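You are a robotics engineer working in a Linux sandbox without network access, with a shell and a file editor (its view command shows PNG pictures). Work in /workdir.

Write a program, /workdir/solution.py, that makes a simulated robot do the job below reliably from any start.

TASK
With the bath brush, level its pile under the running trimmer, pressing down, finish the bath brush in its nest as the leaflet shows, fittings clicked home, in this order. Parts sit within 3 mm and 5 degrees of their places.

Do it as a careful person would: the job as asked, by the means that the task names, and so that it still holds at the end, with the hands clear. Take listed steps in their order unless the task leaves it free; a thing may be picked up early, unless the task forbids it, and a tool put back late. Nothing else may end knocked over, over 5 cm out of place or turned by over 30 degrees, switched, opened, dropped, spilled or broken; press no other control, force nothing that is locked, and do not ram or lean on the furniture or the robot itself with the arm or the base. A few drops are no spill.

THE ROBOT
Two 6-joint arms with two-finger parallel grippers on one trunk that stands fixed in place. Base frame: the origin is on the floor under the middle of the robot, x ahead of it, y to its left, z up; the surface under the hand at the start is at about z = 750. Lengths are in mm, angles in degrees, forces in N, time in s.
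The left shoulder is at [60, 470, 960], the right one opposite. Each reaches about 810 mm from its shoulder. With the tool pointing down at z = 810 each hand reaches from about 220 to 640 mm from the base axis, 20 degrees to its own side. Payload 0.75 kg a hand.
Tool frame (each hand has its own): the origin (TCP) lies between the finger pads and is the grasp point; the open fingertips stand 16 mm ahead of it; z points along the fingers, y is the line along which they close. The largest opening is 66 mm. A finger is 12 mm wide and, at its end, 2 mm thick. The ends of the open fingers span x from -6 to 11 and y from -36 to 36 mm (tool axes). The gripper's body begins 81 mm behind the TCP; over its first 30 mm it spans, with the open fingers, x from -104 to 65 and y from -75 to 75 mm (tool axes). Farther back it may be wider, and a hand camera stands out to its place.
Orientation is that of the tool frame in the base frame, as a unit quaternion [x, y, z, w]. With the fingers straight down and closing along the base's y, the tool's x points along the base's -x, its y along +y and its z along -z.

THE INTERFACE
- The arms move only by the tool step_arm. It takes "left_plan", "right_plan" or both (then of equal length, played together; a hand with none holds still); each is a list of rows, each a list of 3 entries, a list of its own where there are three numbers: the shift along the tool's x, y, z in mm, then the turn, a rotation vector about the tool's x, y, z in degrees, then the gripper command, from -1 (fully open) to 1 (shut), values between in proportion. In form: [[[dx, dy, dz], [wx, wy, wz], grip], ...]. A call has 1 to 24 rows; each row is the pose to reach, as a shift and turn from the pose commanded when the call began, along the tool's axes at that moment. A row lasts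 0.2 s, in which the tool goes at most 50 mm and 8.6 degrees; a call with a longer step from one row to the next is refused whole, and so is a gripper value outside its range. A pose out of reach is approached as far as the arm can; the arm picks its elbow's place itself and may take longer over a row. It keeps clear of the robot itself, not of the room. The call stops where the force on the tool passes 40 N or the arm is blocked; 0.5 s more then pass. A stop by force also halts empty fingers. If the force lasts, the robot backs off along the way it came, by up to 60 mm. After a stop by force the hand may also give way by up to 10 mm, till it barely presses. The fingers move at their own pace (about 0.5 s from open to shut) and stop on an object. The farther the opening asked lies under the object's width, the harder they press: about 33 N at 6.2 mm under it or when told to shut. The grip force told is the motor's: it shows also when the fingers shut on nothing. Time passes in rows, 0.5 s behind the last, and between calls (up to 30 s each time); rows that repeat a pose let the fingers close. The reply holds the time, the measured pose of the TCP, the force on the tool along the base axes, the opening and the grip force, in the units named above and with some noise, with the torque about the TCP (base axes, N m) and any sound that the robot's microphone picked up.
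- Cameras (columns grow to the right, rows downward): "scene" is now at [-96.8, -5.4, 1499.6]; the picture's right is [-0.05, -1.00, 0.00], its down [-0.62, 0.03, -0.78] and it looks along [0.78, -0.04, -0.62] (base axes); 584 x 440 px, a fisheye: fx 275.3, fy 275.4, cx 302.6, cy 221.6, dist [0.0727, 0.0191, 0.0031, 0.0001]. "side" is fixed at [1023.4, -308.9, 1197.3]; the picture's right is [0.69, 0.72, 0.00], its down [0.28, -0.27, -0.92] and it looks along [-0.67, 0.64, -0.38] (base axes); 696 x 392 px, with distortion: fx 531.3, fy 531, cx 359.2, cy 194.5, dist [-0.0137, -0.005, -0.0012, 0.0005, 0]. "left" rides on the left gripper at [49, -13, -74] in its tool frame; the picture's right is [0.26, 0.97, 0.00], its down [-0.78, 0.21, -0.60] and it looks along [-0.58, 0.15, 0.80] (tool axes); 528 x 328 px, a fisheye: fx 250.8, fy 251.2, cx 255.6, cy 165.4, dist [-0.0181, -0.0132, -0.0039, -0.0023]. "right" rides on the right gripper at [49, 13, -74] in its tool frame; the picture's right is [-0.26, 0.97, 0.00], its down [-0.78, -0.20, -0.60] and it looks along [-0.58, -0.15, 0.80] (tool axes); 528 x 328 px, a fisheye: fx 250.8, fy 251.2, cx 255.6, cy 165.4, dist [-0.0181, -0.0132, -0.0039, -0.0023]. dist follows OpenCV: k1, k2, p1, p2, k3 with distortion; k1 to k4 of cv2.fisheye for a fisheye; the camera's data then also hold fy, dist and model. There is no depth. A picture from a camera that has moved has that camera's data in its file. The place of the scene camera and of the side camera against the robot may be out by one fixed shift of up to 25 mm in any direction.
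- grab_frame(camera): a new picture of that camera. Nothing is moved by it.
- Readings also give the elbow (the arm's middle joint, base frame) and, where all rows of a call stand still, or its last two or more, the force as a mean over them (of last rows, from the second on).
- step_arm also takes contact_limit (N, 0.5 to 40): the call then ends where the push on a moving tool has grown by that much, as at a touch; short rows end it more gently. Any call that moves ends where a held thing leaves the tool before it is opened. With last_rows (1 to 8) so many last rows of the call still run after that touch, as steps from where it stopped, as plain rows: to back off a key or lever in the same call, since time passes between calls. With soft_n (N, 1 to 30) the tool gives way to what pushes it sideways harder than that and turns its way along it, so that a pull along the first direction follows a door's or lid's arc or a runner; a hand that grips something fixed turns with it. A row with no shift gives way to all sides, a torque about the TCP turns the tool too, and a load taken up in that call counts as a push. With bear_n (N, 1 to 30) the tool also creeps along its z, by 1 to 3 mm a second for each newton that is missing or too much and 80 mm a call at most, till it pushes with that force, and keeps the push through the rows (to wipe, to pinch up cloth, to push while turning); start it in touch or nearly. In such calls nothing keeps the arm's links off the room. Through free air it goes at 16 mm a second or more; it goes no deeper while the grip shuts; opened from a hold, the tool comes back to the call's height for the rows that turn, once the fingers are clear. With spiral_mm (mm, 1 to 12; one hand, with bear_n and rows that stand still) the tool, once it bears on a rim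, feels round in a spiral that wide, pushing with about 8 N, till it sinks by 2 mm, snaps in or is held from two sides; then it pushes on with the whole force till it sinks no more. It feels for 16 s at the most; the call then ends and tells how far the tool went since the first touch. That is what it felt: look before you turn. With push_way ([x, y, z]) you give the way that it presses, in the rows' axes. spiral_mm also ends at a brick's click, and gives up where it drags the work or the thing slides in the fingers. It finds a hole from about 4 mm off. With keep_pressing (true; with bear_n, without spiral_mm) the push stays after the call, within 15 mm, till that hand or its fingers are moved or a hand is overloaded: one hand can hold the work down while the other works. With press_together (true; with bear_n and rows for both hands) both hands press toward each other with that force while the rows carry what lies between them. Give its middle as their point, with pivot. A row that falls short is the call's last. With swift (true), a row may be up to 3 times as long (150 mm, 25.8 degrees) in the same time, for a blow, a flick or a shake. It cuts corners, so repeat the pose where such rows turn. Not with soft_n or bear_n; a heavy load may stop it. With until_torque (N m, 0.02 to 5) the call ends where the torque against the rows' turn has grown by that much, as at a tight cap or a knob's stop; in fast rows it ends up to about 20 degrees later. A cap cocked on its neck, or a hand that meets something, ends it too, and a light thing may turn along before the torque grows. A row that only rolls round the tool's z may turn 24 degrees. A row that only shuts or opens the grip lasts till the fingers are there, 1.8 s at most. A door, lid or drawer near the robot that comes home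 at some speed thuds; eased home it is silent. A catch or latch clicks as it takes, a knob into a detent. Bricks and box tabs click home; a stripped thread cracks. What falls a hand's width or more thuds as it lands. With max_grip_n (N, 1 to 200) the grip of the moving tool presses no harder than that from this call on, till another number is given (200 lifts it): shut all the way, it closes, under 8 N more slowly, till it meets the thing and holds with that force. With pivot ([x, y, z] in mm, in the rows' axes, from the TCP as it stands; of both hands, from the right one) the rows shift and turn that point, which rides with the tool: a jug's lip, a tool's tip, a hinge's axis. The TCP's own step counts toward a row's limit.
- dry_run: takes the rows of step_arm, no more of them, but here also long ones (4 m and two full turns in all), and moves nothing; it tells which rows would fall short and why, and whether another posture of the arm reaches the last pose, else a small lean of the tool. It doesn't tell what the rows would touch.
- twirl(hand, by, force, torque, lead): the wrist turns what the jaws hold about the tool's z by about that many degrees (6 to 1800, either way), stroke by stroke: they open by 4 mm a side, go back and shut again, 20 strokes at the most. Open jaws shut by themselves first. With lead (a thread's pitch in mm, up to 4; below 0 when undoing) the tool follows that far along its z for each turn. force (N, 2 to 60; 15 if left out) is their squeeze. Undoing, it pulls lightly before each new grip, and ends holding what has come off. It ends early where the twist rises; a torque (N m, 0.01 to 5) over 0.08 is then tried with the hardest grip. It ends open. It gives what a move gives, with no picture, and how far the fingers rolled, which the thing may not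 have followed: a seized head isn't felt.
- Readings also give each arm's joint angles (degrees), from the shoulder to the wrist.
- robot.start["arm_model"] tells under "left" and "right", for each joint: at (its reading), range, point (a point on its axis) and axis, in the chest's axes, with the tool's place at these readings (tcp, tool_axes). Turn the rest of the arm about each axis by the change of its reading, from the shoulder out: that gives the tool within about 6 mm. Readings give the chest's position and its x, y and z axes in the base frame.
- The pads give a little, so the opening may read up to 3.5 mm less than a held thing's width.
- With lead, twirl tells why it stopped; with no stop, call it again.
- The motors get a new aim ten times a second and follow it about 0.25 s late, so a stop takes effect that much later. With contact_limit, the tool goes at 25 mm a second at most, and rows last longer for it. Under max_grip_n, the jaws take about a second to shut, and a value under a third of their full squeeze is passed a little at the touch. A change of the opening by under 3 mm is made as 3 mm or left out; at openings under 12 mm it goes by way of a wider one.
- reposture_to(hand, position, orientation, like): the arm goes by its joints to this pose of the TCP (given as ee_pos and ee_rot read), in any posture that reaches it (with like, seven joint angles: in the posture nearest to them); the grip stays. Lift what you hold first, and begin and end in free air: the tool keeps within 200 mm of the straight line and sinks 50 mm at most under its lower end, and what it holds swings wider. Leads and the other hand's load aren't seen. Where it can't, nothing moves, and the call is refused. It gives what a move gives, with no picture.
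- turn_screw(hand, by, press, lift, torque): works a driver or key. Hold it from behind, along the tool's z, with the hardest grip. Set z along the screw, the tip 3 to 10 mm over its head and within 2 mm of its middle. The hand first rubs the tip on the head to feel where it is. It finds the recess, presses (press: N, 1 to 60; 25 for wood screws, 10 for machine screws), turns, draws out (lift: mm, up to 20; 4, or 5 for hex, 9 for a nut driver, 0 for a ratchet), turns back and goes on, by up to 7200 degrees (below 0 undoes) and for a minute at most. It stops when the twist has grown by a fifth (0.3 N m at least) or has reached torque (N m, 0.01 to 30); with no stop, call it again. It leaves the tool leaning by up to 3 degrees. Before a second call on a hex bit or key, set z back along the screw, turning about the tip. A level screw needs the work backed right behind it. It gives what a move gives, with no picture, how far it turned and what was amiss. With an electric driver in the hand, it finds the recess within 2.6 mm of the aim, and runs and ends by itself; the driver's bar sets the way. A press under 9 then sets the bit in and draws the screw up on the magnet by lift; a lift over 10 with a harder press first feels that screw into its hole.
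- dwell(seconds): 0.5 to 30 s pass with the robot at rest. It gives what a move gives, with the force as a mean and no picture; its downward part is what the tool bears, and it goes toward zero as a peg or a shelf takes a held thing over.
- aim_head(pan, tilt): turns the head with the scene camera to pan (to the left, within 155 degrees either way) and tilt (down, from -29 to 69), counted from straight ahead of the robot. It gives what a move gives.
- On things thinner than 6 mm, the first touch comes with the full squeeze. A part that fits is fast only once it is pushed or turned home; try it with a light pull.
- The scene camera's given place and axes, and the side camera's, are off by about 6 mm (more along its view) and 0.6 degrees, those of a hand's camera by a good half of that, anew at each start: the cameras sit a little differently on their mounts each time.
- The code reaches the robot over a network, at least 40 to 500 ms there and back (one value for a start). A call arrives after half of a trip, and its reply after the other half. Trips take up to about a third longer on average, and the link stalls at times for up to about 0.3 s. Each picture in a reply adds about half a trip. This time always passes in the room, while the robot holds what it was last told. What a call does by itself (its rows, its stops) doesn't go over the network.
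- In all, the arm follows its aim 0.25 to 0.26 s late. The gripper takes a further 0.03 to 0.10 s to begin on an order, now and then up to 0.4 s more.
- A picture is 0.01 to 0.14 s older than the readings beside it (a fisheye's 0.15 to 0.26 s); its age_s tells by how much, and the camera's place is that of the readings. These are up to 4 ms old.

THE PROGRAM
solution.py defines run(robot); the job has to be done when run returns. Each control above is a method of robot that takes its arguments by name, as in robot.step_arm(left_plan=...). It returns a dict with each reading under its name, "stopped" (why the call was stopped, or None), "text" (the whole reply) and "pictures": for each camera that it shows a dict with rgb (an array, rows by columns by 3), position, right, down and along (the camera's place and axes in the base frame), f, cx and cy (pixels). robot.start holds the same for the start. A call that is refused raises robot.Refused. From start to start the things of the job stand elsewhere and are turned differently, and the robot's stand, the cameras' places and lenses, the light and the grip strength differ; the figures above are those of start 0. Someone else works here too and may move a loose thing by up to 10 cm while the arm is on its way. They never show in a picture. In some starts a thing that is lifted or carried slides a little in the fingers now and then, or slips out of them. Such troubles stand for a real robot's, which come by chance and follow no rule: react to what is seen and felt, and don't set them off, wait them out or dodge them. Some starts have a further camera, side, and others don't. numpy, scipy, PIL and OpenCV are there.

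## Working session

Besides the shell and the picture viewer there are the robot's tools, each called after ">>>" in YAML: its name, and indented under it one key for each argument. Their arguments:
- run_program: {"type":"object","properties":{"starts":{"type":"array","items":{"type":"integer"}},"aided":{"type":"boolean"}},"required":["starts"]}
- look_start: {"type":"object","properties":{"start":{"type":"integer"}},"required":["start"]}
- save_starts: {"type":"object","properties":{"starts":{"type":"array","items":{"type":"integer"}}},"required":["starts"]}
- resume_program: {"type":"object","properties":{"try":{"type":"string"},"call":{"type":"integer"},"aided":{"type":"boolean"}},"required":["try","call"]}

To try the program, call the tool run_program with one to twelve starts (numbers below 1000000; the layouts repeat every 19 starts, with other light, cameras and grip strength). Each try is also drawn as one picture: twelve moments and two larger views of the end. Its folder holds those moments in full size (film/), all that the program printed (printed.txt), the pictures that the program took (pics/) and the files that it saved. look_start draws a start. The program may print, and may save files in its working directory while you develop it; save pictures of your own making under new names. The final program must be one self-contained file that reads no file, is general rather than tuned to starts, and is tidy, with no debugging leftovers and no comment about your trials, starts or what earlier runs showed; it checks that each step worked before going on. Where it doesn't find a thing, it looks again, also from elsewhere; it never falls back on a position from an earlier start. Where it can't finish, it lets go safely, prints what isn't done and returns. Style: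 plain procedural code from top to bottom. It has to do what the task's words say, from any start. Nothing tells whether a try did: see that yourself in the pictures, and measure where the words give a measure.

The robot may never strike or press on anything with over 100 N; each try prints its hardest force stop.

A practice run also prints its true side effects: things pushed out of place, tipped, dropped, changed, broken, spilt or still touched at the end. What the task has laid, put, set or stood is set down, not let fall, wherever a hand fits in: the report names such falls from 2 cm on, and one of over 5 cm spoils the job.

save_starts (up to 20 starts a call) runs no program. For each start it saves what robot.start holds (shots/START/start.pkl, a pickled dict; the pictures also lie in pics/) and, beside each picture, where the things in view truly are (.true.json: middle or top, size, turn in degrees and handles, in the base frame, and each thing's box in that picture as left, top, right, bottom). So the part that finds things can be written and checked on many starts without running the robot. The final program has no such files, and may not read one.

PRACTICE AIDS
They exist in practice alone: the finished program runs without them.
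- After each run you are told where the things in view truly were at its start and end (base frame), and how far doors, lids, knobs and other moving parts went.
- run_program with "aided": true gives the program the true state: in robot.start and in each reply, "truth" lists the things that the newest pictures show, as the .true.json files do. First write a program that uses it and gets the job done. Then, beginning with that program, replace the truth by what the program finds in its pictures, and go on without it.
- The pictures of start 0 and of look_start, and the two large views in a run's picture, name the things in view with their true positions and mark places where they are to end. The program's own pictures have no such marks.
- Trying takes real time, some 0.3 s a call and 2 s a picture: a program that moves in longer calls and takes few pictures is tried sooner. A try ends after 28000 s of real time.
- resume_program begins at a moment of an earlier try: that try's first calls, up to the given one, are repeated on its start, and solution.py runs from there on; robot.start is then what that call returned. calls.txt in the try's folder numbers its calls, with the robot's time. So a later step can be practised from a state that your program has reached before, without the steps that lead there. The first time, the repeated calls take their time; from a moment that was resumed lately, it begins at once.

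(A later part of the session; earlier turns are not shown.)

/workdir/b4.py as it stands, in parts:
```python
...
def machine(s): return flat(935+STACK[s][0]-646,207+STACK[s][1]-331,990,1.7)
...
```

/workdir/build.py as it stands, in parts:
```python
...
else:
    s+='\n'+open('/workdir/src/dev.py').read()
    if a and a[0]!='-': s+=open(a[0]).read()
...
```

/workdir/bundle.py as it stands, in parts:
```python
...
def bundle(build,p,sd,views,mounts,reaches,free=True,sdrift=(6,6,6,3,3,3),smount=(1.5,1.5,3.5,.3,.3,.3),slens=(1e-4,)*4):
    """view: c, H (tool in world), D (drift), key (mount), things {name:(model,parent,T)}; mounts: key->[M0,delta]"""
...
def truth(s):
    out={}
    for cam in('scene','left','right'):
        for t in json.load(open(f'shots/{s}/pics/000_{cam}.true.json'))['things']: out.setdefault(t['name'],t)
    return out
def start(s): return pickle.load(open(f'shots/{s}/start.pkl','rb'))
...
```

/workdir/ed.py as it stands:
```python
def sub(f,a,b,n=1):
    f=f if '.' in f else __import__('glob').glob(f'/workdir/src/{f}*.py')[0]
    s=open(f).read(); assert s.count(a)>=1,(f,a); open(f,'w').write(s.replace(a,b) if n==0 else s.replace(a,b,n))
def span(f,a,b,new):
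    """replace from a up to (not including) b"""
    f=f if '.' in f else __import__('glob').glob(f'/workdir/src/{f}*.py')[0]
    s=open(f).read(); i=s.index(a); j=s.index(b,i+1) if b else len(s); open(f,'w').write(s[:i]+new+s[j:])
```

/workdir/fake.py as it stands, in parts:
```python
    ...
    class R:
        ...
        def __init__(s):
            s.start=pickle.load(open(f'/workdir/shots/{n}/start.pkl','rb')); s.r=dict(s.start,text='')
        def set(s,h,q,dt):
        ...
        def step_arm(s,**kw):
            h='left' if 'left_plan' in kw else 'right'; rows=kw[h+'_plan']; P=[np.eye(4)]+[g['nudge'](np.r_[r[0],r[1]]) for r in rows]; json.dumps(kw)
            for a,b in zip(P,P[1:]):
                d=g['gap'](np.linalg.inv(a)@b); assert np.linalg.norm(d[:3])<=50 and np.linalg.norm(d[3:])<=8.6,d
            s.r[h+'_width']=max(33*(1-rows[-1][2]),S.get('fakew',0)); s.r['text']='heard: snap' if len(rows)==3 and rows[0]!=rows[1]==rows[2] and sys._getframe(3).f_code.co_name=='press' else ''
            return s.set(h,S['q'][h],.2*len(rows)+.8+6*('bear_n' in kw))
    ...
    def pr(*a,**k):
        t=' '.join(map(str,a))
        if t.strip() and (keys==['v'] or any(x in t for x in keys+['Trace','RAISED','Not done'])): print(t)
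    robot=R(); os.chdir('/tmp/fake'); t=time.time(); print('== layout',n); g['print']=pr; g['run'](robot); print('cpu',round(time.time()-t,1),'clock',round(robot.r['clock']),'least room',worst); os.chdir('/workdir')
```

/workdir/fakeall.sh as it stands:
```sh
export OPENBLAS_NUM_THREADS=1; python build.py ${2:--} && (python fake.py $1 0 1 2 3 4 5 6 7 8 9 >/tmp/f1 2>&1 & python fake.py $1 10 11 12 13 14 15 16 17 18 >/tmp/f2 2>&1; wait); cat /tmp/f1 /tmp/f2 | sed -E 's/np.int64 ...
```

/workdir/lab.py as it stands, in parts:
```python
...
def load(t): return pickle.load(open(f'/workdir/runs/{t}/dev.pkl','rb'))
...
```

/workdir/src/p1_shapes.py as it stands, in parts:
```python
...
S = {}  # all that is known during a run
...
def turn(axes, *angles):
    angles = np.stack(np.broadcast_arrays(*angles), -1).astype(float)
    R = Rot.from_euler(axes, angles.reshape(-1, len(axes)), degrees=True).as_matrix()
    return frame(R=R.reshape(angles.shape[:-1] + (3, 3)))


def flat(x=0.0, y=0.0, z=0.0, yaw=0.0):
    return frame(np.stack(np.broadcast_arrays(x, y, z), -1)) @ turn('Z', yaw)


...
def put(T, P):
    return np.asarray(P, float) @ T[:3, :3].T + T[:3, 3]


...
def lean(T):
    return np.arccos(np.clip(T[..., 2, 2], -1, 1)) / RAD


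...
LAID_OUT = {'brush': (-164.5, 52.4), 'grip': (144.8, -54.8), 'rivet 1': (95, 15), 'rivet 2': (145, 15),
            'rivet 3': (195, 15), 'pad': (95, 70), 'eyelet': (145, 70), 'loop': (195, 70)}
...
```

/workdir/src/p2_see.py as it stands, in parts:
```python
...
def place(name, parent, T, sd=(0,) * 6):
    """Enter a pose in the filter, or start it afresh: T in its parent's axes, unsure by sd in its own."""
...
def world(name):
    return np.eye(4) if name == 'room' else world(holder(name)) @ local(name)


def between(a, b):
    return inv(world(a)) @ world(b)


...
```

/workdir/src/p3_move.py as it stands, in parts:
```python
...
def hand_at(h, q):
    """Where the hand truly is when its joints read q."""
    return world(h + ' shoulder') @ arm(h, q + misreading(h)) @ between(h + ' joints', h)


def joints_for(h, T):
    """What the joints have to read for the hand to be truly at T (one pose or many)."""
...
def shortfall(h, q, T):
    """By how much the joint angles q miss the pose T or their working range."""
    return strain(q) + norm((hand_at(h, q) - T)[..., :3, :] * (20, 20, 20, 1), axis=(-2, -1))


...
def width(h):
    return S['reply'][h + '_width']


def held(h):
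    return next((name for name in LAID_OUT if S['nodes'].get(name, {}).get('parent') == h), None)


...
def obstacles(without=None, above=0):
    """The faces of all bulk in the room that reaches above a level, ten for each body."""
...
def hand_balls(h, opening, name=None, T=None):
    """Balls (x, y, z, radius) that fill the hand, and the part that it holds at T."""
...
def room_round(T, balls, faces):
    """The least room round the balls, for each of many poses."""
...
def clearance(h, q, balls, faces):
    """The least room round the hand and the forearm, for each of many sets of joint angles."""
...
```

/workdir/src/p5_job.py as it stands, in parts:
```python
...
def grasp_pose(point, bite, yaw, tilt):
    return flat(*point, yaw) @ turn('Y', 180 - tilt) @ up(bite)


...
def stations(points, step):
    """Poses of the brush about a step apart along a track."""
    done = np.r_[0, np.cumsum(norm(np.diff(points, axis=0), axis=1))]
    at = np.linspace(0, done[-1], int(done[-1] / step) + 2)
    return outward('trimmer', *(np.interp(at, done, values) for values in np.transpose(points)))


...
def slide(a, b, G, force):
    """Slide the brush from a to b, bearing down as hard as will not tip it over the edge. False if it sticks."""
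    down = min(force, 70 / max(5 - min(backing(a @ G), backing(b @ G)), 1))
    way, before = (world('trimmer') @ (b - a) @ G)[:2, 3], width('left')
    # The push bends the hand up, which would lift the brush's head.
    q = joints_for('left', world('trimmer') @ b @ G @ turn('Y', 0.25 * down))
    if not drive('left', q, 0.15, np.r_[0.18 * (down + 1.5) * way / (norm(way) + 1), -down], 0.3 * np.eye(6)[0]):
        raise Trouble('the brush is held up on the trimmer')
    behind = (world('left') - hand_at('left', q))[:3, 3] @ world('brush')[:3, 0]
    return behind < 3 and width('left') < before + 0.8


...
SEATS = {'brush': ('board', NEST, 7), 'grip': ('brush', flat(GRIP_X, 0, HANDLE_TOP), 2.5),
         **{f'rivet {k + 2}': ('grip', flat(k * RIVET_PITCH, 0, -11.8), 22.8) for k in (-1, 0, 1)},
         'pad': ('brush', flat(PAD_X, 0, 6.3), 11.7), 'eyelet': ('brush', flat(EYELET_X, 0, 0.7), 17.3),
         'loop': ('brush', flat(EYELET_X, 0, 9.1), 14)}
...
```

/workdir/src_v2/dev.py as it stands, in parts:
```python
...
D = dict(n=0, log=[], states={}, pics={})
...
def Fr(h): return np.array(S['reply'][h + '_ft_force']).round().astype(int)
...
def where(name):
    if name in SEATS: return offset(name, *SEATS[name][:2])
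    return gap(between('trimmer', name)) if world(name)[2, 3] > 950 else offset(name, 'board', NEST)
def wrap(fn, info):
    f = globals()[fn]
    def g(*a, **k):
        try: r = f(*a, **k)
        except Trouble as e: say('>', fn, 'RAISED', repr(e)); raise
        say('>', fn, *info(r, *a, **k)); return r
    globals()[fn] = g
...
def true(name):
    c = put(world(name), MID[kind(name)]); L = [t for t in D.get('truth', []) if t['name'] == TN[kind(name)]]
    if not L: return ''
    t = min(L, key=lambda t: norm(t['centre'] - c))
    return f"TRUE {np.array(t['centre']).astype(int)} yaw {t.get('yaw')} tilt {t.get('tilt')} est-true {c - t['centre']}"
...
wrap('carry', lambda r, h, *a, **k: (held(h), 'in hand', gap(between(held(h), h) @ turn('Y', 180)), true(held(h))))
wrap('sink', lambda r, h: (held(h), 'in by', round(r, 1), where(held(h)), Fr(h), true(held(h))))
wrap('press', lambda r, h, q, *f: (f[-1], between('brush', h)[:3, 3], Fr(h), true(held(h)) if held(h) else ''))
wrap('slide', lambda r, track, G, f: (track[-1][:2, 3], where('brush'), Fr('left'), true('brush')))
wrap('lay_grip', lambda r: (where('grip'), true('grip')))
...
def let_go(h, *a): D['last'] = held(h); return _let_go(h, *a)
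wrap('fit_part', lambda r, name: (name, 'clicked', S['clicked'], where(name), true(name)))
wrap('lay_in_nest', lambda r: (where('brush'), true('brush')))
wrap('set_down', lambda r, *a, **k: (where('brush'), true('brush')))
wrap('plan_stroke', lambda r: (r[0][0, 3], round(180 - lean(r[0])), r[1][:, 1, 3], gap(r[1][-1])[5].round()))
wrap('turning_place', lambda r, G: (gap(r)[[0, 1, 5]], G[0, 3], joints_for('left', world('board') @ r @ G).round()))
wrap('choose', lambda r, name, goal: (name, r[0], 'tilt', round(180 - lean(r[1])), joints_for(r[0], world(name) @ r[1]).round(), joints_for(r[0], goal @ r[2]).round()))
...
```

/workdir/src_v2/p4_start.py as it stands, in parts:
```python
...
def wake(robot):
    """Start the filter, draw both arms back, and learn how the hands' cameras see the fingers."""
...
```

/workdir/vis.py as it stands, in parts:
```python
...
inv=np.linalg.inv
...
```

```bash
cd /workdir && cat > /tmp/e.py <<'EOF'
import sys; sys.path.insert(0,'/workdir')
from ed import *
f='/workdir/src/dev.py'
sub(f,"wrap('sink', lambda r, h: (held(h), 'in by', round(r, 1), where(held(h)), Fr(h), true(held(h))))","for fn in ('sink', 'drop_in', 'rock_in'): wrap(fn, lambda r, h: (held(h), 'in by', round(SEATS[held(h)][2] - where(held(h))[2], 1), where(held(h)), Fr(h), true(held(h))))")
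sub(f,"wrap('slide', lambda r, track, G, f: (track[-1][:2, 3], where('brush'), Fr('left'), true('brush')))","""def true_head():
    L = {t['name']: t for t in D.get('truth', [])}
    if 'sanding drum' in L: D['drum'] = L['sanding drum']
    if 'drum' not in D or 'bath brush' not in L: return ''
    B = L['bath brush']; p = put(flat(*B['centre'], B['yaw']), (-77, 0, -23))
    return f"TRUE {put(inv(flat(*D['drum']['centre'][:2], 990)), p).round()} t{B.get('tilt')}"
wrap('slide', lambda r, a, b, G, f: (r, b[:2, 3].round(), round(180 - lean(G), 1), where('brush')[:3], Fr('left'), width('left'), true_head()))
wrap('stroke', lambda r, p: (r, round(S['reached'], 1), true_head()))
wrap('shove', lambda r, p: (where('brush'), true_head()))
wrap('push_home', lambda r, h, name: (name, S['clicked'], where(name), true(name)))""")
span(f,"wrap('plan_stroke'","wrap('turning_place'","wrap('sliding_grasp', lambda r, p, dip: (p[-1], round(r[0]), r[1][0, 3], round(180 - lean(r[1]))))\n")
sub(f,"if name in SEATS: return","if name in SEATS and name != 'brush': return")
sub(f,"'clicked', S['clicked'], where(name), true(name)))","'clicked', S['clicked'], where(name), true(name), where('brush')[[0, 1, 5]]))")
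EOF
python /tmp/e.py; grep -n "def machine" -A8 b4.py | cut -c1-200; sed -i "s/and len(rows)==3 and rows\[0\]!=rows\[1\]==rows\[2\]//; s/if len(rows)==3 and rows\[0\]!=rows\[1\]==rows\[2\] and/if len(rows)==3 and/" fake.py; bash fakeall.sh sliding_grasp | cut -c1-150 | awk '/layout/{printf "\n%s: ",$3;n=0;next} /sliding/{n++; if(n<=4){$1=$2=$3=$4="";printf "%s |",$0}; next} {printf " %s",$0}' | sed -E 's/ +/ /g'
```

```text
18:def machine(s): return flat(935+STACK[s][0]-646,207+STACK[s][1]-331,990,1.7)
19-if __name__=='__main__':
20-    p,views,mounts=pickle.load(open('/tmp/b3.pkl','rb')); sd={k:0 for k in p}; sd['*']=4; p.update(T0); sd.update(dX=0,dZ=0,tX=0,tY=0,tr=0)
21-    sv,sm=pickle.load(open('/tmp/sv.pkl','rb')); dq=pickle.load(open('/tmp/dq0.pkl','rb'))
22-    sv=[v for v in sv if v['score']>.45]
23-    for v in sv: v['H']=v['H']@inv(v['D']); v['D']=np.eye(4)
24-    hv=[v for v in views if 'png' not in v['tag'] and 'left' in v['tag']]; mounts.update(sm)
25-    for v in hv: v['H']=v['H']@inv(v['D']); v['D']=np.eye(4)
26-    for s,h,d,fs in((0,'left',dq,['003_start0/pics/%s_left'%n for n in('021','023','025','027')]),(9,'right',np.array([0,2,-2.37,-2.7,4.16,-2.55]),['009_start9/pics/%s_right'%n for n in('034','087'

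0: 38, -16 93 189.0 80 | 38, 30 106 189.0 84 | 36, 42 103 189.0 84 | -76, -23 25 159.0 48 | Traceback most recent call last: File "solution.py", line 1492, in run globals.get'trial' or _runrobot ~~~~~~~~~~~~~~~~~~~~~~~~~~~~~~~~^^^^^^^ File "solution.py", line 1385, in run level_pile ~~~~~~~~~~^^ File "solution.py", line 1203, in level_pile shoveentry ~~~~~^^^^^^^ File "solution.py", line 1445, in g try: r = f*a, **k ~^^^^^^^^^ File "solution.py", line 1148, in shove slidea, b, G, 0.5 ~~~~~^^^^^^^^^^^^^^ File "solution.py", line 1445, in g try: r = f*a, **k ~^^^^^^^^^ File "solution.py", line 1137, in slide if not drive'left', q, 0.15, np.r_[0.18 * down + 1.5 * way / normway + 1, -down], 0.3 * np.eye6[0]: ~~~~~^^^^^^^^^^^^^^^^^^^^^^^^^^^^^^^^^^^^^^^^^^^^^^^^^^^^^^^^^^^^^^^^^^^^^^^^^^^^^^^^^^^^^^^^^^^^^^^^ TypeError: drive takes from 2 to 4 positional arguments but 5 were given cpu 2.5 clock 72 least room []
1: 38, -16 179 189.0 86 | 38, 30 164 189.0 88 | 36, 42 168 189.0 88 | -76, -23 22 159.0 44 | Traceback most recent call last: File "solution.py", line 1492, in run globals.get'trial' or _runrobot ~~~~~~~~~~~~~~~~~~~~~~~~~~~~~~~~^^^^^^^ File "solution.py", line 1385, in run level_pile ~~~~~~~~~~^^ File "solution.py", line 1203, in level_pile shoveentry ~~~~~^^^^^^^ File "solution.py", line 1445, in g try: r = f*a, **k ~^^^^^^^^^ File "solution.py", line 1148, in shove slidea, b, G, 0.5 ~~~~~^^^^^^^^^^^^^^ File "solution.py", line 1445, in g try: r = f*a, **k ~^^^^^^^^^ File "solution.py", line 1137, in slide if not drive'left', q, 0.15, np.r_[0.18 * down + 1.5 * way / normway + 1, -down], 0.3 * np.eye6[0]: ~~~~~^^^^^^^^^^^^^^^^^^^^^^^^^^^^^^^^^^^^^^^^^^^^^^^^^^^^^^^^^^^^^^^^^^^^^^^^^^^^^^^^^^^^^^^^^^^^^^^^ TypeError: drive takes from 2 to 4 positional arguments but 5 were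 given cpu 2.6 clock 75 least room []
2: 38, -16 289 189.0 88 | 38, 30 259 189.0 88 | 36, 42 224 189.0 88 | -76, -23 27 159.0 54 | Traceback most recent call last: File "solution.py", line 1492, in run globals.get'trial' or _runrobot ~~~~~~~~~~~~~~~~~~~~~~~~~~~~~~~~^^^^^^^ File "solution.py", line 1385, in run level_pile ~~~~~~~~~~^^ File "solution.py", line 1203, in level_pile shoveentry ~~~~~^^^^^^^ File "solution.py", line 1445, in g try: r = f*a, **k ~^^^^^^^^^ File "solution.py", line 1148, in shove slidea, b, G, 0.5 ~~~~~^^^^^^^^^^^^^^ File "solution.py", line 1445, in g try: r = f*a, **k ~^^^^^^^^^ File "solution.py", line 1137, in slide if not drive'left', q, 0.15, np.r_[0.18 * down + 1.5 * way / normway + 1, -down], 0.3 * np.eye6[0]: ~~~~~^^^^^^^^^^^^^^^^^^^^^^^^^^^^^^^^^^^^^^^^^^^^^^^^^^^^^^^^^^^^^^^^^^^^^^^^^^^^^^^^^^^^^^^^^^^^^^^^ TypeError: drive takes from 2 to 4 positional arguments but 5 were given cpu 2.5 clock 72 least room []
3: 38, -16 174 189.0 86 | 38, 30 169 189.0 88 | 36, 42 166 189.0 88 | -76, -23 24 159.0 48 | Traceback most recent call last: File "solution.py", line 1492, in run globals.get'trial' or _runrobot ~~~~~~~~~~~~~~~~~~~~~~~~~~~~~~~~^^^^^^^ File "solution.py", line 1385, in run level_pile ~~~~~~~~~~^^ File "solution.py", line 1203, in level_pile shoveentry ~~~~~^^^^^^^ File "solution.py", line 1445, in g try: r = f*a, **k ~^^^^^^^^^ File "solution.py", line 1148, in shove slidea, b, G, 0.5 ~~~~~^^^^^^^^^^^^^^ File "solution.py", line 1445, in g try: r = f*a, **k ~^^^^^^^^^ File "solution.py", line 1137, in slide if not drive'left', q, 0.15, np.r_[0.18 * down + 1.5 * way / normway + 1, -down], 0.3 * np.eye6[0]: ~~~~~^^^^^^^^^^^^^^^^^^^^^^^^^^^^^^^^^^^^^^^^^^^^^^^^^^^^^^^^^^^^^^^^^^^^^^^^^^^^^^^^^^^^^^^^^^^^^^^^ TypeError: drive takes from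 2 to 4 positional arguments but 5 were given cpu 2.5 clock 73 least room []
4: 38, -16 162 189.0 86 | 38, 30 161 189.0 88 | 36, 42 158 189.0 88 | -76, -23 24 159.0 48 | Traceback most recent call last: File "solution.py", line 1492, in run globals.get'trial' or _runrobot ~~~~~~~~~~~~~~~~~~~~~~~~~~~~~~~~^^^^^^^ File "solution.py", line 1385, in run level_pile ~~~~~~~~~~^^ File "solution.py", line 1203, in level_pile shoveentry ~~~~~^^^^^^^ File "solution.py", line 1445, in g try: r = f*a, **k ~^^^^^^^^^ File "solution.py", line 1148, in shove slidea, b, G, 0.5 ~~~~~^^^^^^^^^^^^^^ File "solution.py", line 1445, in g try: r = f*a, **k ~^^^^^^^^^ File "solution.py", line 1137, in slide if not drive'left', q, 0.15, np.r_[0.18 * down + 1.5 * way / normway + 1, -down], 0.3 * np.eye6[0]: ~~~~~^^^^^^^^^^^^^^^^^^^^^^^^^^^^^^^^^^^^^^^^^^^^^^^^^^^^^^^^^^^^^^^^^^^^^^^^^^^^^^^^^^^^^^^^^^^^^^^^ TypeError: drive takes from 2 to 4 positional arguments but 5 were given cpu 2.5 clock 75 least room []
5: 38, -16 2194 189.0 90 | 38, 30 1559 189.0 90 | 36, 42 1279 189.0 90 | -76, -9 47 171.0 70 | Traceback most recent call last: File "solution.py", line 1492, in run globals.get'trial' or _runrobot ~~~~~~~~~~~~~~~~~~~~~~~~~~~~~~~~^^^^^^^ File "solution.py", line 1385, in run level_pile ~~~~~~~~~~^^ File "solution.py", line 1203, in level_pile shoveentry ~~~~~^^^^^^^ File "solution.py", line 1445, in g try: r = f*a, **k ~^^^^^^^^^ File "solution.py", line 1148, in shove slidea, b, G, 0.5 ~~~~~^^^^^^^^^^^^^^ File "solution.py", line 1445, in g try: r = f*a, **k ~^^^^^^^^^ File "solution.py", line 1137, in slide if not drive'left', q, 0.15, np.r_[0.18 * down + 1.5 * way / normway + 1, -down], 0.3 * np.eye6[0]: ~~~~~^^^^^^^^^^^^^^^^^^^^^^^^^^^^^^^^^^^^^^^^^^^^^^^^^^^^^^^^^^^^^^^^^^^^^^^^^^^^^^^^^^^^^^^^^^^^^^^^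 TypeError: drive takes from 2 to 4 positional arguments but 5 were given cpu 2.6 clock 83 least room [16, 8, 17, 6, 19, 6, 20, 0, 21, 5, 22, 8, 26, 10, 29, 8, 30, 7, 31, 6]
6: 38, -16 349 189.0 86 | 38, 30 300 189.0 86 | 36, 42 263 189.0 86 | -76, -23 31 159.0 62 | Traceback most recent call last: File "solution.py", line 1492, in run globals.get'trial' or _runrobot ~~~~~~~~~~~~~~~~~~~~~~~~~~~~~~~~^^^^^^^ File "solution.py", line 1385, in run level_pile ~~~~~~~~~~^^ File "solution.py", line 1203, in level_pile shoveentry ~~~~~^^^^^^^ File "solution.py", line 1445, in g try: r = f*a, **k ~^^^^^^^^^ File "solution.py", line 1148, in shove slidea, b, G, 0.5 ~~~~~^^^^^^^^^^^^^^ File "solution.py", line 1445, in g try: r = f*a, **k ~^^^^^^^^^ File "solution.py", line 1137, in slide if not drive'left', q, 0.15, np.r_[0.18 * down + 1.5 * way / normway + 1, -down], 0.3 * np.eye6[0]: ~~~~~^^^^^^^^^^^^^^^^^^^^^^^^^^^^^^^^^^^^^^^^^^^^^^^^^^^^^^^^^^^^^^^^^^^^^^^^^^^^^^^^^^^^^^^^^^^^^^^^ TypeError: drive takes from 2 to 4 positional arguments but 5 were given cpu 2.5 clock 73 least room [24, 10]
7: 38, -16 795 189.0 90 | 38, 30 497 189.0 88 | 36, 42 423 189.0 88 | -76, -9 34 159.0 66 | Traceback most recent call last: File "solution.py", line 1492, in run globals.get'trial' or _runrobot ~~~~~~~~~~~~~~~~~~~~~~~~~~~~~~~~^^^^^^^ File "solution.py", line 1385, in run level_pile ~~~~~~~~~~^^ File "solution.py", line 1203, in level_pile shoveentry ~~~~~^^^^^^^ File "solution.py", line 1445, in g try: r = f*a, **k ~^^^^^^^^^ File "solution.py", line 1148, in shove slidea, b, G, 0.5 ~~~~~^^^^^^^^^^^^^^ File "solution.py", line 1445, in g try: r = f*a, **k ~^^^^^^^^^ File "solution.py", line 1137, in slide if not drive'left', q, 0.15, np.r_[0.18 * down + 1.5 * way / normway + 1, -down], 0.3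 * np.eye6[0]: ~~~~~^^^^^^^^^^^^^^^^^^^^^^^^^^^^^^^^^^^^^^^^^^^^^^^^^^^^^^^^^^^^^^^^^^^^^^^^^^^^^^^^^^^^^^^^^^^^^^^^ TypeError: drive takes from 2 to 4 positional arguments but 5 were given cpu 2.6 clock 74 least room [14, 11, 15, 11, 17, 11, 18, 7, 20, 8, 25, 10, 29, 10, 30, 10]
8: 38, -16 188 189.0 86 | 38, 30 206 189.0 88 | 36, 42 183 183.0 88 | -76, -23 24 159.0 48 | Traceback most recent call last: File "solution.py", line 1492, in run globals.get'trial' or _runrobot ~~~~~~~~~~~~~~~~~~~~~~~~~~~~~~~~^^^^^^^ File "solution.py", line 1385, in run level_pile ~~~~~~~~~~^^ File "solution.py", line 1203, in level_pile shoveentry ~~~~~^^^^^^^ File "solution.py", line 1445, in g try: r = f*a, **k ~^^^^^^^^^ File "solution.py", line 1148, in shove slidea, b, G, 0.5 ~~~~~^^^^^^^^^^^^^^ File "solution.py", line 1445, in g try: r = f*a, **k ~^^^^^^^^^ File "solution.py", line 1137, in slide if not drive'left', q, 0.15, np.r_[0.18 * down + 1.5 * way / normway + 1, -down], 0.3 * np.eye6[0]: ~~~~~^^^^^^^^^^^^^^^^^^^^^^^^^^^^^^^^^^^^^^^^^^^^^^^^^^^^^^^^^^^^^^^^^^^^^^^^^^^^^^^^^^^^^^^^^^^^^^^^ TypeError: drive takes from 2 to 4 positional arguments but 5 were given cpu 2.6 clock 75 least room []
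9: 38, -16 132 183.0 80 | 38, 30 158 189.0 86 | 36, 42 130 189.0 88 | -76, -23 22 159.0 44 | Traceback most recent call last: File "solution.py", line 1492, in run globals.get'trial' or _runrobot ~~~~~~~~~~~~~~~~~~~~~~~~~~~~~~~~^^^^^^^ File "solution.py", line 1385, in run level_pile ~~~~~~~~~~^^ File "solution.py", line 1203, in level_pile shoveentry ~~~~~^^^^^^^ File "solution.py", line 1445, in g try: r = f*a, **k ~^^^^^^^^^ File "solution.py", line 1148, in shove slidea, b, G, 0.5 ~~~~~^^^^^^^^^^^^^^ File "solution.py", line 1445, in g try: r = f*a, **k ~^^^^^^^^^ File "solution.py", line 1137, in slide if not drive'left', q, 0.15, np.r_[0.18 * down + 1.5 * way / normway + 1, -down], 0.3 * np.eye6[0]: ~~~~~^^^^^^^^^^^^^^^^^^^^^^^^^^^^^^^^^^^^^^^^^^^^^^^^^^^^^^^^^^^^^^^^^^^^^^^^^^^^^^^^^^^^^^^^^^^^^^^^ TypeError: drive takes from 2 to 4 positional arguments but 5 were given cpu 2.5 clock 71 least room []
10: 38, -16 995 189.0 90 | 38, 30 571 189.0 88 | 36, 42 449 189.0 88 | -76, -9 34 159.0 66 | Traceback most recent call last: File "solution.py", line 1492, in run globals.get'trial' or _runrobot ~~~~~~~~~~~~~~~~~~~~~~~~~~~~~~~~^^^^^^^ File "solution.py", line 1385, in run level_pile ~~~~~~~~~~^^ File "solution.py", line 1203, in level_pile shoveentry ~~~~~^^^^^^^ File "solution.py", line 1445, in g try: r = f*a, **k ~^^^^^^^^^ File "solution.py", line 1148, in shove slidea, b, G, 0.5 ~~~~~^^^^^^^^^^^^^^ File "solution.py", line 1445, in g try: r = f*a, **k ~^^^^^^^^^ File "solution.py", line 1137, in slide if not drive'left', q, 0.15, np.r_[0.18 * down + 1.5 * way / normway + 1, -down], 0.3 * np.eye6[0]: ~~~~~^^^^^^^^^^^^^^^^^^^^^^^^^^^^^^^^^^^^^^^^^^^^^^^^^^^^^^^^^^^^^^^^^^^^^^^^^^^^^^^^^^^^^^^^^^^^^^^^ TypeError: drive takes from 2 to 4 positional arguments but 5 were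 given cpu 2.7 clock 73 least room [18, 6, 19, 1, 20, 7, 24, 10, 28, 11, 29, 11]
11: 38, -16 131 183.0 84 | 38, 30 132 189.0 84 | 36, 42 129 189.0 84 | -76, -23 27 159.0 54 | Traceback most recent call last: File "solution.py", line 1492, in run globals.get'trial' or _runrobot ~~~~~~~~~~~~~~~~~~~~~~~~~~~~~~~~^^^^^^^ File "solution.py", line 1385, in run level_pile ~~~~~~~~~~^^ File "solution.py", line 1203, in level_pile shoveentry ~~~~~^^^^^^^ File "solution.py", line 1445, in g try: r = f*a, **k ~^^^^^^^^^ File "solution.py", line 1148, in shove slidea, b, G, 0.5 ~~~~~^^^^^^^^^^^^^^ File "solution.py", line 1445, in g try: r = f*a, **k ~^^^^^^^^^ File "solution.py", line 1137, in slide if not drive'left', q, 0.15, np.r_[0.18 * down + 1.5 * way / normway + 1, -down], 0.3 * np.eye6[0]: ~~~~~^^^^^^^^^^^^^^^^^^^^^^^^^^^^^^^^^^^^^^^^^^^^^^^^^^^^^^^^^^^^^^^^^^^^^^^^^^^^^^^^^^^^^^^^^^^^^^^^ TypeError: drive takes from 2 to 4 positional arguments but 5 were given cpu 2.5 clock 74 least room []
12: 38, -16 260 189.0 84 | 38, 30 345 183.0 86 | 36, 42 340 183.0 86 | -76, -23 24 159.0 48 | Traceback most recent call last: File "solution.py", line 1492, in run globals.get'trial' or _runrobot ~~~~~~~~~~~~~~~~~~~~~~~~~~~~~~~~^^^^^^^ File "solution.py", line 1385, in run level_pile ~~~~~~~~~~^^ File "solution.py", line 1203, in level_pile shoveentry ~~~~~^^^^^^^ File "solution.py", line 1445, in g try: r = f*a, **k ~^^^^^^^^^ File "solution.py", line 1148, in shove slidea, b, G, 0.5 ~~~~~^^^^^^^^^^^^^^ File "solution.py", line 1445, in g try: r = f*a, **k ~^^^^^^^^^ File "solution.py", line 1137, in slide if not drive'left', q, 0.15, np.r_[0.18 * down + 1.5 * way / normway + 1, -down], 0.3 * np.eye6[0]: ~~~~~^^^^^^^^^^^^^^^^^^^^^^^^^^^^^^^^^^^^^^^^^^^^^^^^^^^^^^^^^^^^^^^^^^^^^^^^^^^^^^^^^^^^^^^^^^^^^^^^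 TypeError: drive takes from 2 to 4 positional arguments but 5 were given cpu 2.6 clock 73 least room []
13: 38, -16 132 183.0 80 | 38, 30 158 189.0 86 | 36, 42 130 189.0 88 | -76, -23 22 159.0 44 | Traceback most recent call last: File "solution.py", line 1492, in run globals.get'trial' or _runrobot ~~~~~~~~~~~~~~~~~~~~~~~~~~~~~~~~^^^^^^^ File "solution.py", line 1385, in run level_pile ~~~~~~~~~~^^ File "solution.py", line 1203, in level_pile shoveentry ~~~~~^^^^^^^ File "solution.py", line 1445, in g try: r = f*a, **k ~^^^^^^^^^ File "solution.py", line 1148, in shove slidea, b, G, 0.5 ~~~~~^^^^^^^^^^^^^^ File "solution.py", line 1445, in g try: r = f*a, **k ~^^^^^^^^^ File "solution.py", line 1137, in slide if not drive'left', q, 0.15, np.r_[0.18 * down + 1.5 * way / normway + 1, -down], 0.3 * np.eye6[0]: ~~~~~^^^^^^^^^^^^^^^^^^^^^^^^^^^^^^^^^^^^^^^^^^^^^^^^^^^^^^^^^^^^^^^^^^^^^^^^^^^^^^^^^^^^^^^^^^^^^^^^ TypeError: drive takes from 2 to 4 positional arguments but 5 were given cpu 2.5 clock 70 least room []
14: 38, -16 430 183.0 88 | 38, 30 468 183.0 88 | 36, 42 437 183.0 86 | -76, -23 27 159.0 54 | Traceback most recent call last: File "solution.py", line 1492, in run globals.get'trial' or _runrobot ~~~~~~~~~~~~~~~~~~~~~~~~~~~~~~~~^^^^^^^ File "solution.py", line 1385, in run level_pile ~~~~~~~~~~^^ File "solution.py", line 1203, in level_pile shoveentry ~~~~~^^^^^^^ File "solution.py", line 1445, in g try: r = f*a, **k ~^^^^^^^^^ File "solution.py", line 1148, in shove slidea, b, G, 0.5 ~~~~~^^^^^^^^^^^^^^ File "solution.py", line 1445, in g try: r = f*a, **k ~^^^^^^^^^ File "solution.py", line 1137, in slide if not drive'left', q, 0.15, np.r_[0.18 * down + 1.5 * way / normway + 1, -down], 0.3 * np.eye6[0]: ~~~~~^^^^^^^^^^^^^^^^^^^^^^^^^^^^^^^^^^^^^^^^^^^^^^^^^^^^^^^^^^^^^^^^^^^^^^^^^^^^^^^^^^^^^^^^^^^^^^^^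 TypeError: drive takes from 2 to 4 positional arguments but 5 were given cpu 2.5 clock 74 least room [19, 4]
15: 38, -16 132 183.0 80 | 38, 30 158 189.0 86 | 36, 42 130 189.0 88 | -76, -23 22 159.0 44 | Traceback most recent call last: File "solution.py", line 1492, in run globals.get'trial' or _runrobot ~~~~~~~~~~~~~~~~~~~~~~~~~~~~~~~~^^^^^^^ File "solution.py", line 1385, in run level_pile ~~~~~~~~~~^^ File "solution.py", line 1203, in level_pile shoveentry ~~~~~^^^^^^^ File "solution.py", line 1445, in g try: r = f*a, **k ~^^^^^^^^^ File "solution.py", line 1148, in shove slidea, b, G, 0.5 ~~~~~^^^^^^^^^^^^^^ File "solution.py", line 1445, in g try: r = f*a, **k ~^^^^^^^^^ File "solution.py", line 1137, in slide if not drive'left', q, 0.15, np.r_[0.18 * down + 1.5 * way / normway + 1, -down], 0.3 * np.eye6[0]: ~~~~~^^^^^^^^^^^^^^^^^^^^^^^^^^^^^^^^^^^^^^^^^^^^^^^^^^^^^^^^^^^^^^^^^^^^^^^^^^^^^^^^^^^^^^^^^^^^^^^^ TypeError: drive takes from 2 to 4 positional arguments but 5 were given cpu 2.4 clock 69 least room [1, 10]
16: 38, -16 160 189.0 86 | 38, 30 150 189.0 88 | 36, 42 147 189.0 88 | -76, -23 24 159.0 48 | Traceback most recent call last: File "solution.py", line 1492, in run globals.get'trial' or _runrobot ~~~~~~~~~~~~~~~~~~~~~~~~~~~~~~~~^^^^^^^ File "solution.py", line 1385, in run level_pile ~~~~~~~~~~^^ File "solution.py", line 1203, in level_pile shoveentry ~~~~~^^^^^^^ File "solution.py", line 1445, in g try: r = f*a, **k ~^^^^^^^^^ File "solution.py", line 1148, in shove slidea, b, G, 0.5 ~~~~~^^^^^^^^^^^^^^ File "solution.py", line 1445, in g try: r = f*a, **k ~^^^^^^^^^ File "solution.py", line 1137, in slide if not drive'left', q, 0.15, np.r_[0.18 * down + 1.5 * way / normway + 1, -down], 0.3 * np.eye6[0]: ~~~~~^^^^^^^^^^^^^^^^^^^^^^^^^^^^^^^^^^^^^^^^^^^^^^^^^^^^^^^^^^^^^^^^^^^^^^^^^^^^^^^^^^^^^^^^^^^^^^^^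 TypeError: drive takes from 2 to 4 positional arguments but 5 were given cpu 2.6 clock 74 least room []
17: 38, -16 518 189.0 88 | 38, 30 361 189.0 88 | 36, 42 301 189.0 88 | -76, -9 31 159.0 60 | Traceback most recent call last: File "solution.py", line 1492, in run globals.get'trial' or _runrobot ~~~~~~~~~~~~~~~~~~~~~~~~~~~~~~~~^^^^^^^ File "solution.py", line 1385, in run level_pile ~~~~~~~~~~^^ File "solution.py", line 1203, in level_pile shoveentry ~~~~~^^^^^^^ File "solution.py", line 1445, in g try: r = f*a, **k ~^^^^^^^^^ File "solution.py", line 1148, in shove slidea, b, G, 0.5 ~~~~~^^^^^^^^^^^^^^ File "solution.py", line 1445, in g try: r = f*a, **k ~^^^^^^^^^ File "solution.py", line 1137, in slide if not drive'left', q, 0.15, np.r_[0.18 * down + 1.5 * way / normway + 1, -down], 0.3 * np.eye6[0]: ~~~~~^^^^^^^^^^^^^^^^^^^^^^^^^^^^^^^^^^^^^^^^^^^^^^^^^^^^^^^^^^^^^^^^^^^^^^^^^^^^^^^^^^^^^^^^^^^^^^^^ TypeError: drive takes from 2 to 4 positional arguments but 5 were given cpu 2.5 clock 73 least room [14, 9, 15, 6, 25, 10]
18: 38, -16 115 189.0 84 | 38, 30 121 189.0 84 | 36, 42 118 189.0 84 | -76, -23 27 159.0 54 | Traceback most recent call last: File "solution.py", line 1492, in run globals.get'trial' or _runrobot ~~~~~~~~~~~~~~~~~~~~~~~~~~~~~~~~^^^^^^^ File "solution.py", line 1385, in run level_pile ~~~~~~~~~~^^ File "solution.py", line 1203, in level_pile shoveentry ~~~~~^^^^^^^ File "solution.py", line 1445, in g try: r = f*a, **k ~^^^^^^^^^ File "solution.py", line 1148, in shove slidea, b, G, 0.5 ~~~~~^^^^^^^^^^^^^^ File "solution.py", line 1445, in g try: r = f*a, **k ~^^^^^^^^^ File "solution.py", line 1137, in slide if not drive'left', q, 0.15, np.r_[0.18 * down + 1.5 * way / normway + 1, -down], 0.3 * np.eye6[0]: ~~~~~^^^^^^^^^^^^^^^^^^^^^^^^^^^^^^^^^^^^^^^^^^^^^^^^^^^^^^^^^^^^^^^^^^^^^^^^^^^^^^^^^^^^^^^^^^^^^^^^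 TypeError: drive takes from 2 to 4 positional arguments but 5 were given cpu 2.6 clock 74 least room []
```

```bash
cd /workdir && python - <<'EOF'
import sys; sys.path.insert(0,'/workdir')
from ed import *
sub('p5',"-down], 0.3 * np.eye(6)[0]):","-down], learn=0.3 * np.eye(6)[0]):")
sub('/workdir/fake.py',"        t=' '.join(map(str,a))\n","        t=' '.join(map(str,a))\n        if 'Traceback' in t: L=[l.strip() for l in t.strip().split('\\n') if '^' not in l and '~' not in l]; t='Trace '+' '.join(L[-3:])[-230:]\n")
EOF
cat > sg.py <<'EOF'
exec(open('lab.py').read())
from b4 import machine
import bundle
LEAF=pickle.load(open('keep/leaf.pkl','rb'))
def setup(n):
    global see_fingers
    class R: start=dict(pickle.load(open(f'/workdir/shots/{n}/start.pkl','rb')),text='')
    see_fingers=lambda h:0; wake(R); b=bundle.truth(n)['work board']
    place('board','room',flat(*b['centre'][:2],766,b['yaw'])); place('trimmer','room',machine(n)); place('leaflet','room',LEAF.get(n,flat(b['centre'][0]-90,b['centre'][1]+485,750,2)))
    for k,v in LAID_OUT.items(): place(k,'board',flat(*v))
def parts(points,along,tilt,dip,skew=0,h='left'):
    track=world('trimmer')@stations(points,8)@turn('Z',skew); balls=hand_balls(h,34); low,tall=obstacles('brush',910),obstacles('brush',1002)
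    T=track@grasp_pose((along,0,12),0,180,tilt)@turn('Y',dip*np.linspace(0,1,len(track))**.5); q=joints_for(h,T); H=hand_at(h,q)
    v=[-shortfall(h,q,T),room_round(H,balls,tall),clearance(h,q,balls[:1]*(0,0,1,0),tall),room_round(H,balls[-1:],low),room_round(H,balls[:-1],low),q[:,2]]
    return ' '.join(f'{k}{x.min():.0f}@{x.argmin()}' for k,x in zip(('sh','tall','fore','cam','low','el'),v))
if __name__=='__main__':
  P=[(-76,-23),(-64,-16),(-25,-14),(38,-16)]
  for n in (0,9,1,3,12,2,14,6,17):
    setup(n); print(n,between('trimmer','left shoulder')[:2,3].round())
    for a,t in ((171,50),(171,58),(183,58),(183,70),(183,80),(189,86)): print('  ',a,t,parts(P,a,t,7))
EOF
python sg.py
```

```text
0 [-867.  289.]
   171 50 sh-72@15 tall28@15 fore54@15 cam41@6 low-9@15 el27@6
   171 58 sh-46@15 tall20@15 fore55@15 cam26@9 low-4@15 el27@10
   183 58 sh-35@15 tall21@15 fore54@15 cam28@11 low-1@15 el27@11
   183 70 sh-1@15 tall14@15 fore55@15 cam5@15 low8@1 el27@15
   183 80 sh-0@9 tall19@15 fore53@15 cam4@15 low7@7 el45@15
   189 86 sh-0@5 tall18@15 fore51@15 cam7@15 low-0@10 el54@15
9 [-765.  336.]
   171 50 sh-0@8 tall-1@12 fore42@13 cam35@10 low-1@12 el29@15
   171 58 sh-0@12 tall-6@13 fore40@15 cam22@12 low-6@13 el50@15
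   183 58 sh-0@10 tall-6@15 fore44@15 cam22@14 low-6@15 el56@15
   183 70 sh-0@7 tall-2@15 fore49@13 cam18@15 low-2@15 el71@15
   183 80 sh-0@9 tall1@14 fore46@13 cam16@15 low1@14 el79@15
   189 86 sh-0@15 tall2@15 fore44@13 cam14@0 low1@12 el84@15
1 [-764.  386.]
   171 50 sh-17@15 tall-16@15 fore21@15 cam31@15 low-16@15 el27@13
   171 58 sh-0@9 tall-13@13 fore19@14 cam22@14 low-13@13 el37@15
   183 58 sh-0@14 tall-17@15 fore24@13 cam23@15 low-17@15 el45@15
   183 70 sh-0@12 tall-12@15 fore18@15 cam24@15 low-12@15 el63@15
   183 80 sh-0@1 tall-7@15 fore16@15 cam23@15 low-7@15 el72@15
   189 86 sh-0@11 tall1@15 fore16@11 cam14@0 low1@14 el78@15
3 [-814.  387.]
   171 50 sh-61@15 tall1@15 fore11@8 cam51@7 low-9@15 el27@8
   171 58 sh-35@15 tall-5@15 fore5@15 cam35@11 low-5@15 el27@11
   183 58 sh-23@15 tall-5@15 fore7@15 cam37@12 low-5@15 el27@12
   183 70 sh-0@8 tall-8@15 fore10@14 cam21@15 low-8@15 el38@15
   183 80 sh-0@8 tall-4@15 fore9@3 cam20@15 low-4@15 el52@15
   189 86 sh-0@14 tall2@15 fore4@1 cam14@0 low1@13 el60@15
12 [-814.  387.]
   171 50 sh-61@15 tall1@15 fore13@10 cam51@7 low-9@15 el27@8
   171 58 sh-35@15 tall-5@15 fore8@15 cam35@11 low-5@15 el27@11
   183 58 sh-23@15 tall-5@15 fore10@15 cam37@12 low-5@15 el27@12
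   183 70 sh-0@9 tall-8@15 fore8@14 cam21@15 low-8@15 el38@15
   183 80 sh-0@15 tall-4@15 fore0@3 cam20@15 low-4@15 el52@15
   189 86 sh-0@5 tall2@15 fore-3@4 cam14@0 low1@13 el60@15
2 [-812.  437.]
   171 50 sh-81@15 tall9@15 fore9@7 cam69@15 low-5@12 el27@5
   171 58 sh-55@15 tall-1@13 fore5@14 cam56@8 low-6@15 el27@8
   183 58 sh-43@15 tall-3@14 fore5@15 cam59@10 low-3@15 el27@10
   183 70 sh-10@15 tall-13@15 fore3@15 cam35@14 low-13@15 el27@14
   183 80 sh-0@11 tall-12@15 fore3@15 cam25@0 low-12@15 el39@15
   189 86 sh-0@8 tall-4@15 fore2@0 cam14@0 low-4@15 el49@15
14 [-812.  437.]
   171 50 sh-81@15 tall9@15 fore14@15 cam69@15 low-5@12 el27@5
   171 58 sh-55@15 tall-1@13 fore9@14 cam56@8 low-6@15 el27@8
   183 58 sh-43@15 tall-3@14 fore9@15 cam59@10 low-3@15 el27@10
   183 70 sh-10@15 tall-13@15 fore7@13 cam35@14 low-13@15 el27@14
   183 80 sh-0@10 tall-12@15 fore0@6 cam25@0 low-12@15 el39@15
   189 86 sh-0@10 tall-4@15 fore-3@7 cam14@0 low-4@15 el49@15
6 [-864.  389.]
   171 50 sh-105@15 tall29@15 fore14@15 cam63@15 low1@7 el27@2
   171 58 sh-79@15 tall23@14 fore7@15 cam58@15 low-8@13 el27@5
   183 58 sh-67@15 tall23@15 fore8@15 cam60@15 low-7@15 el27@7
   183 70 sh-34@15 tall7@15 fore4@10 cam43@0 low1@15 el27@11
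   183 80 sh-13@15 tall3@15 fore1@12 cam25@0 low3@15 el27@14
   189 86 sh-0@13 tall2@15 fore-2@15 cam14@0 low1@13 el30@15
17 [-811.  487.]
   171 50 sh-103@15 tall15@15 fore7@11 cam63@15 low8@3 el27@1
   171 58 sh-77@15 tall6@13 fore5@6 cam58@15 low-2@13 el27@5
   183 58 sh-66@15 tall5@15 fore6@7 cam61@15 low-1@13 el27@6
   183 70 sh-32@15 tall-8@15 fore-0@11 cam43@0 low-8@15 el27@11
   183 80 sh-11@15 tall-13@14 fore-7@15 cam25@0 low-13@14 el27@14
   189 86 sh-0@13 tall-4@15 fore-7@15 cam14@0 low-4@15 el32@15
```

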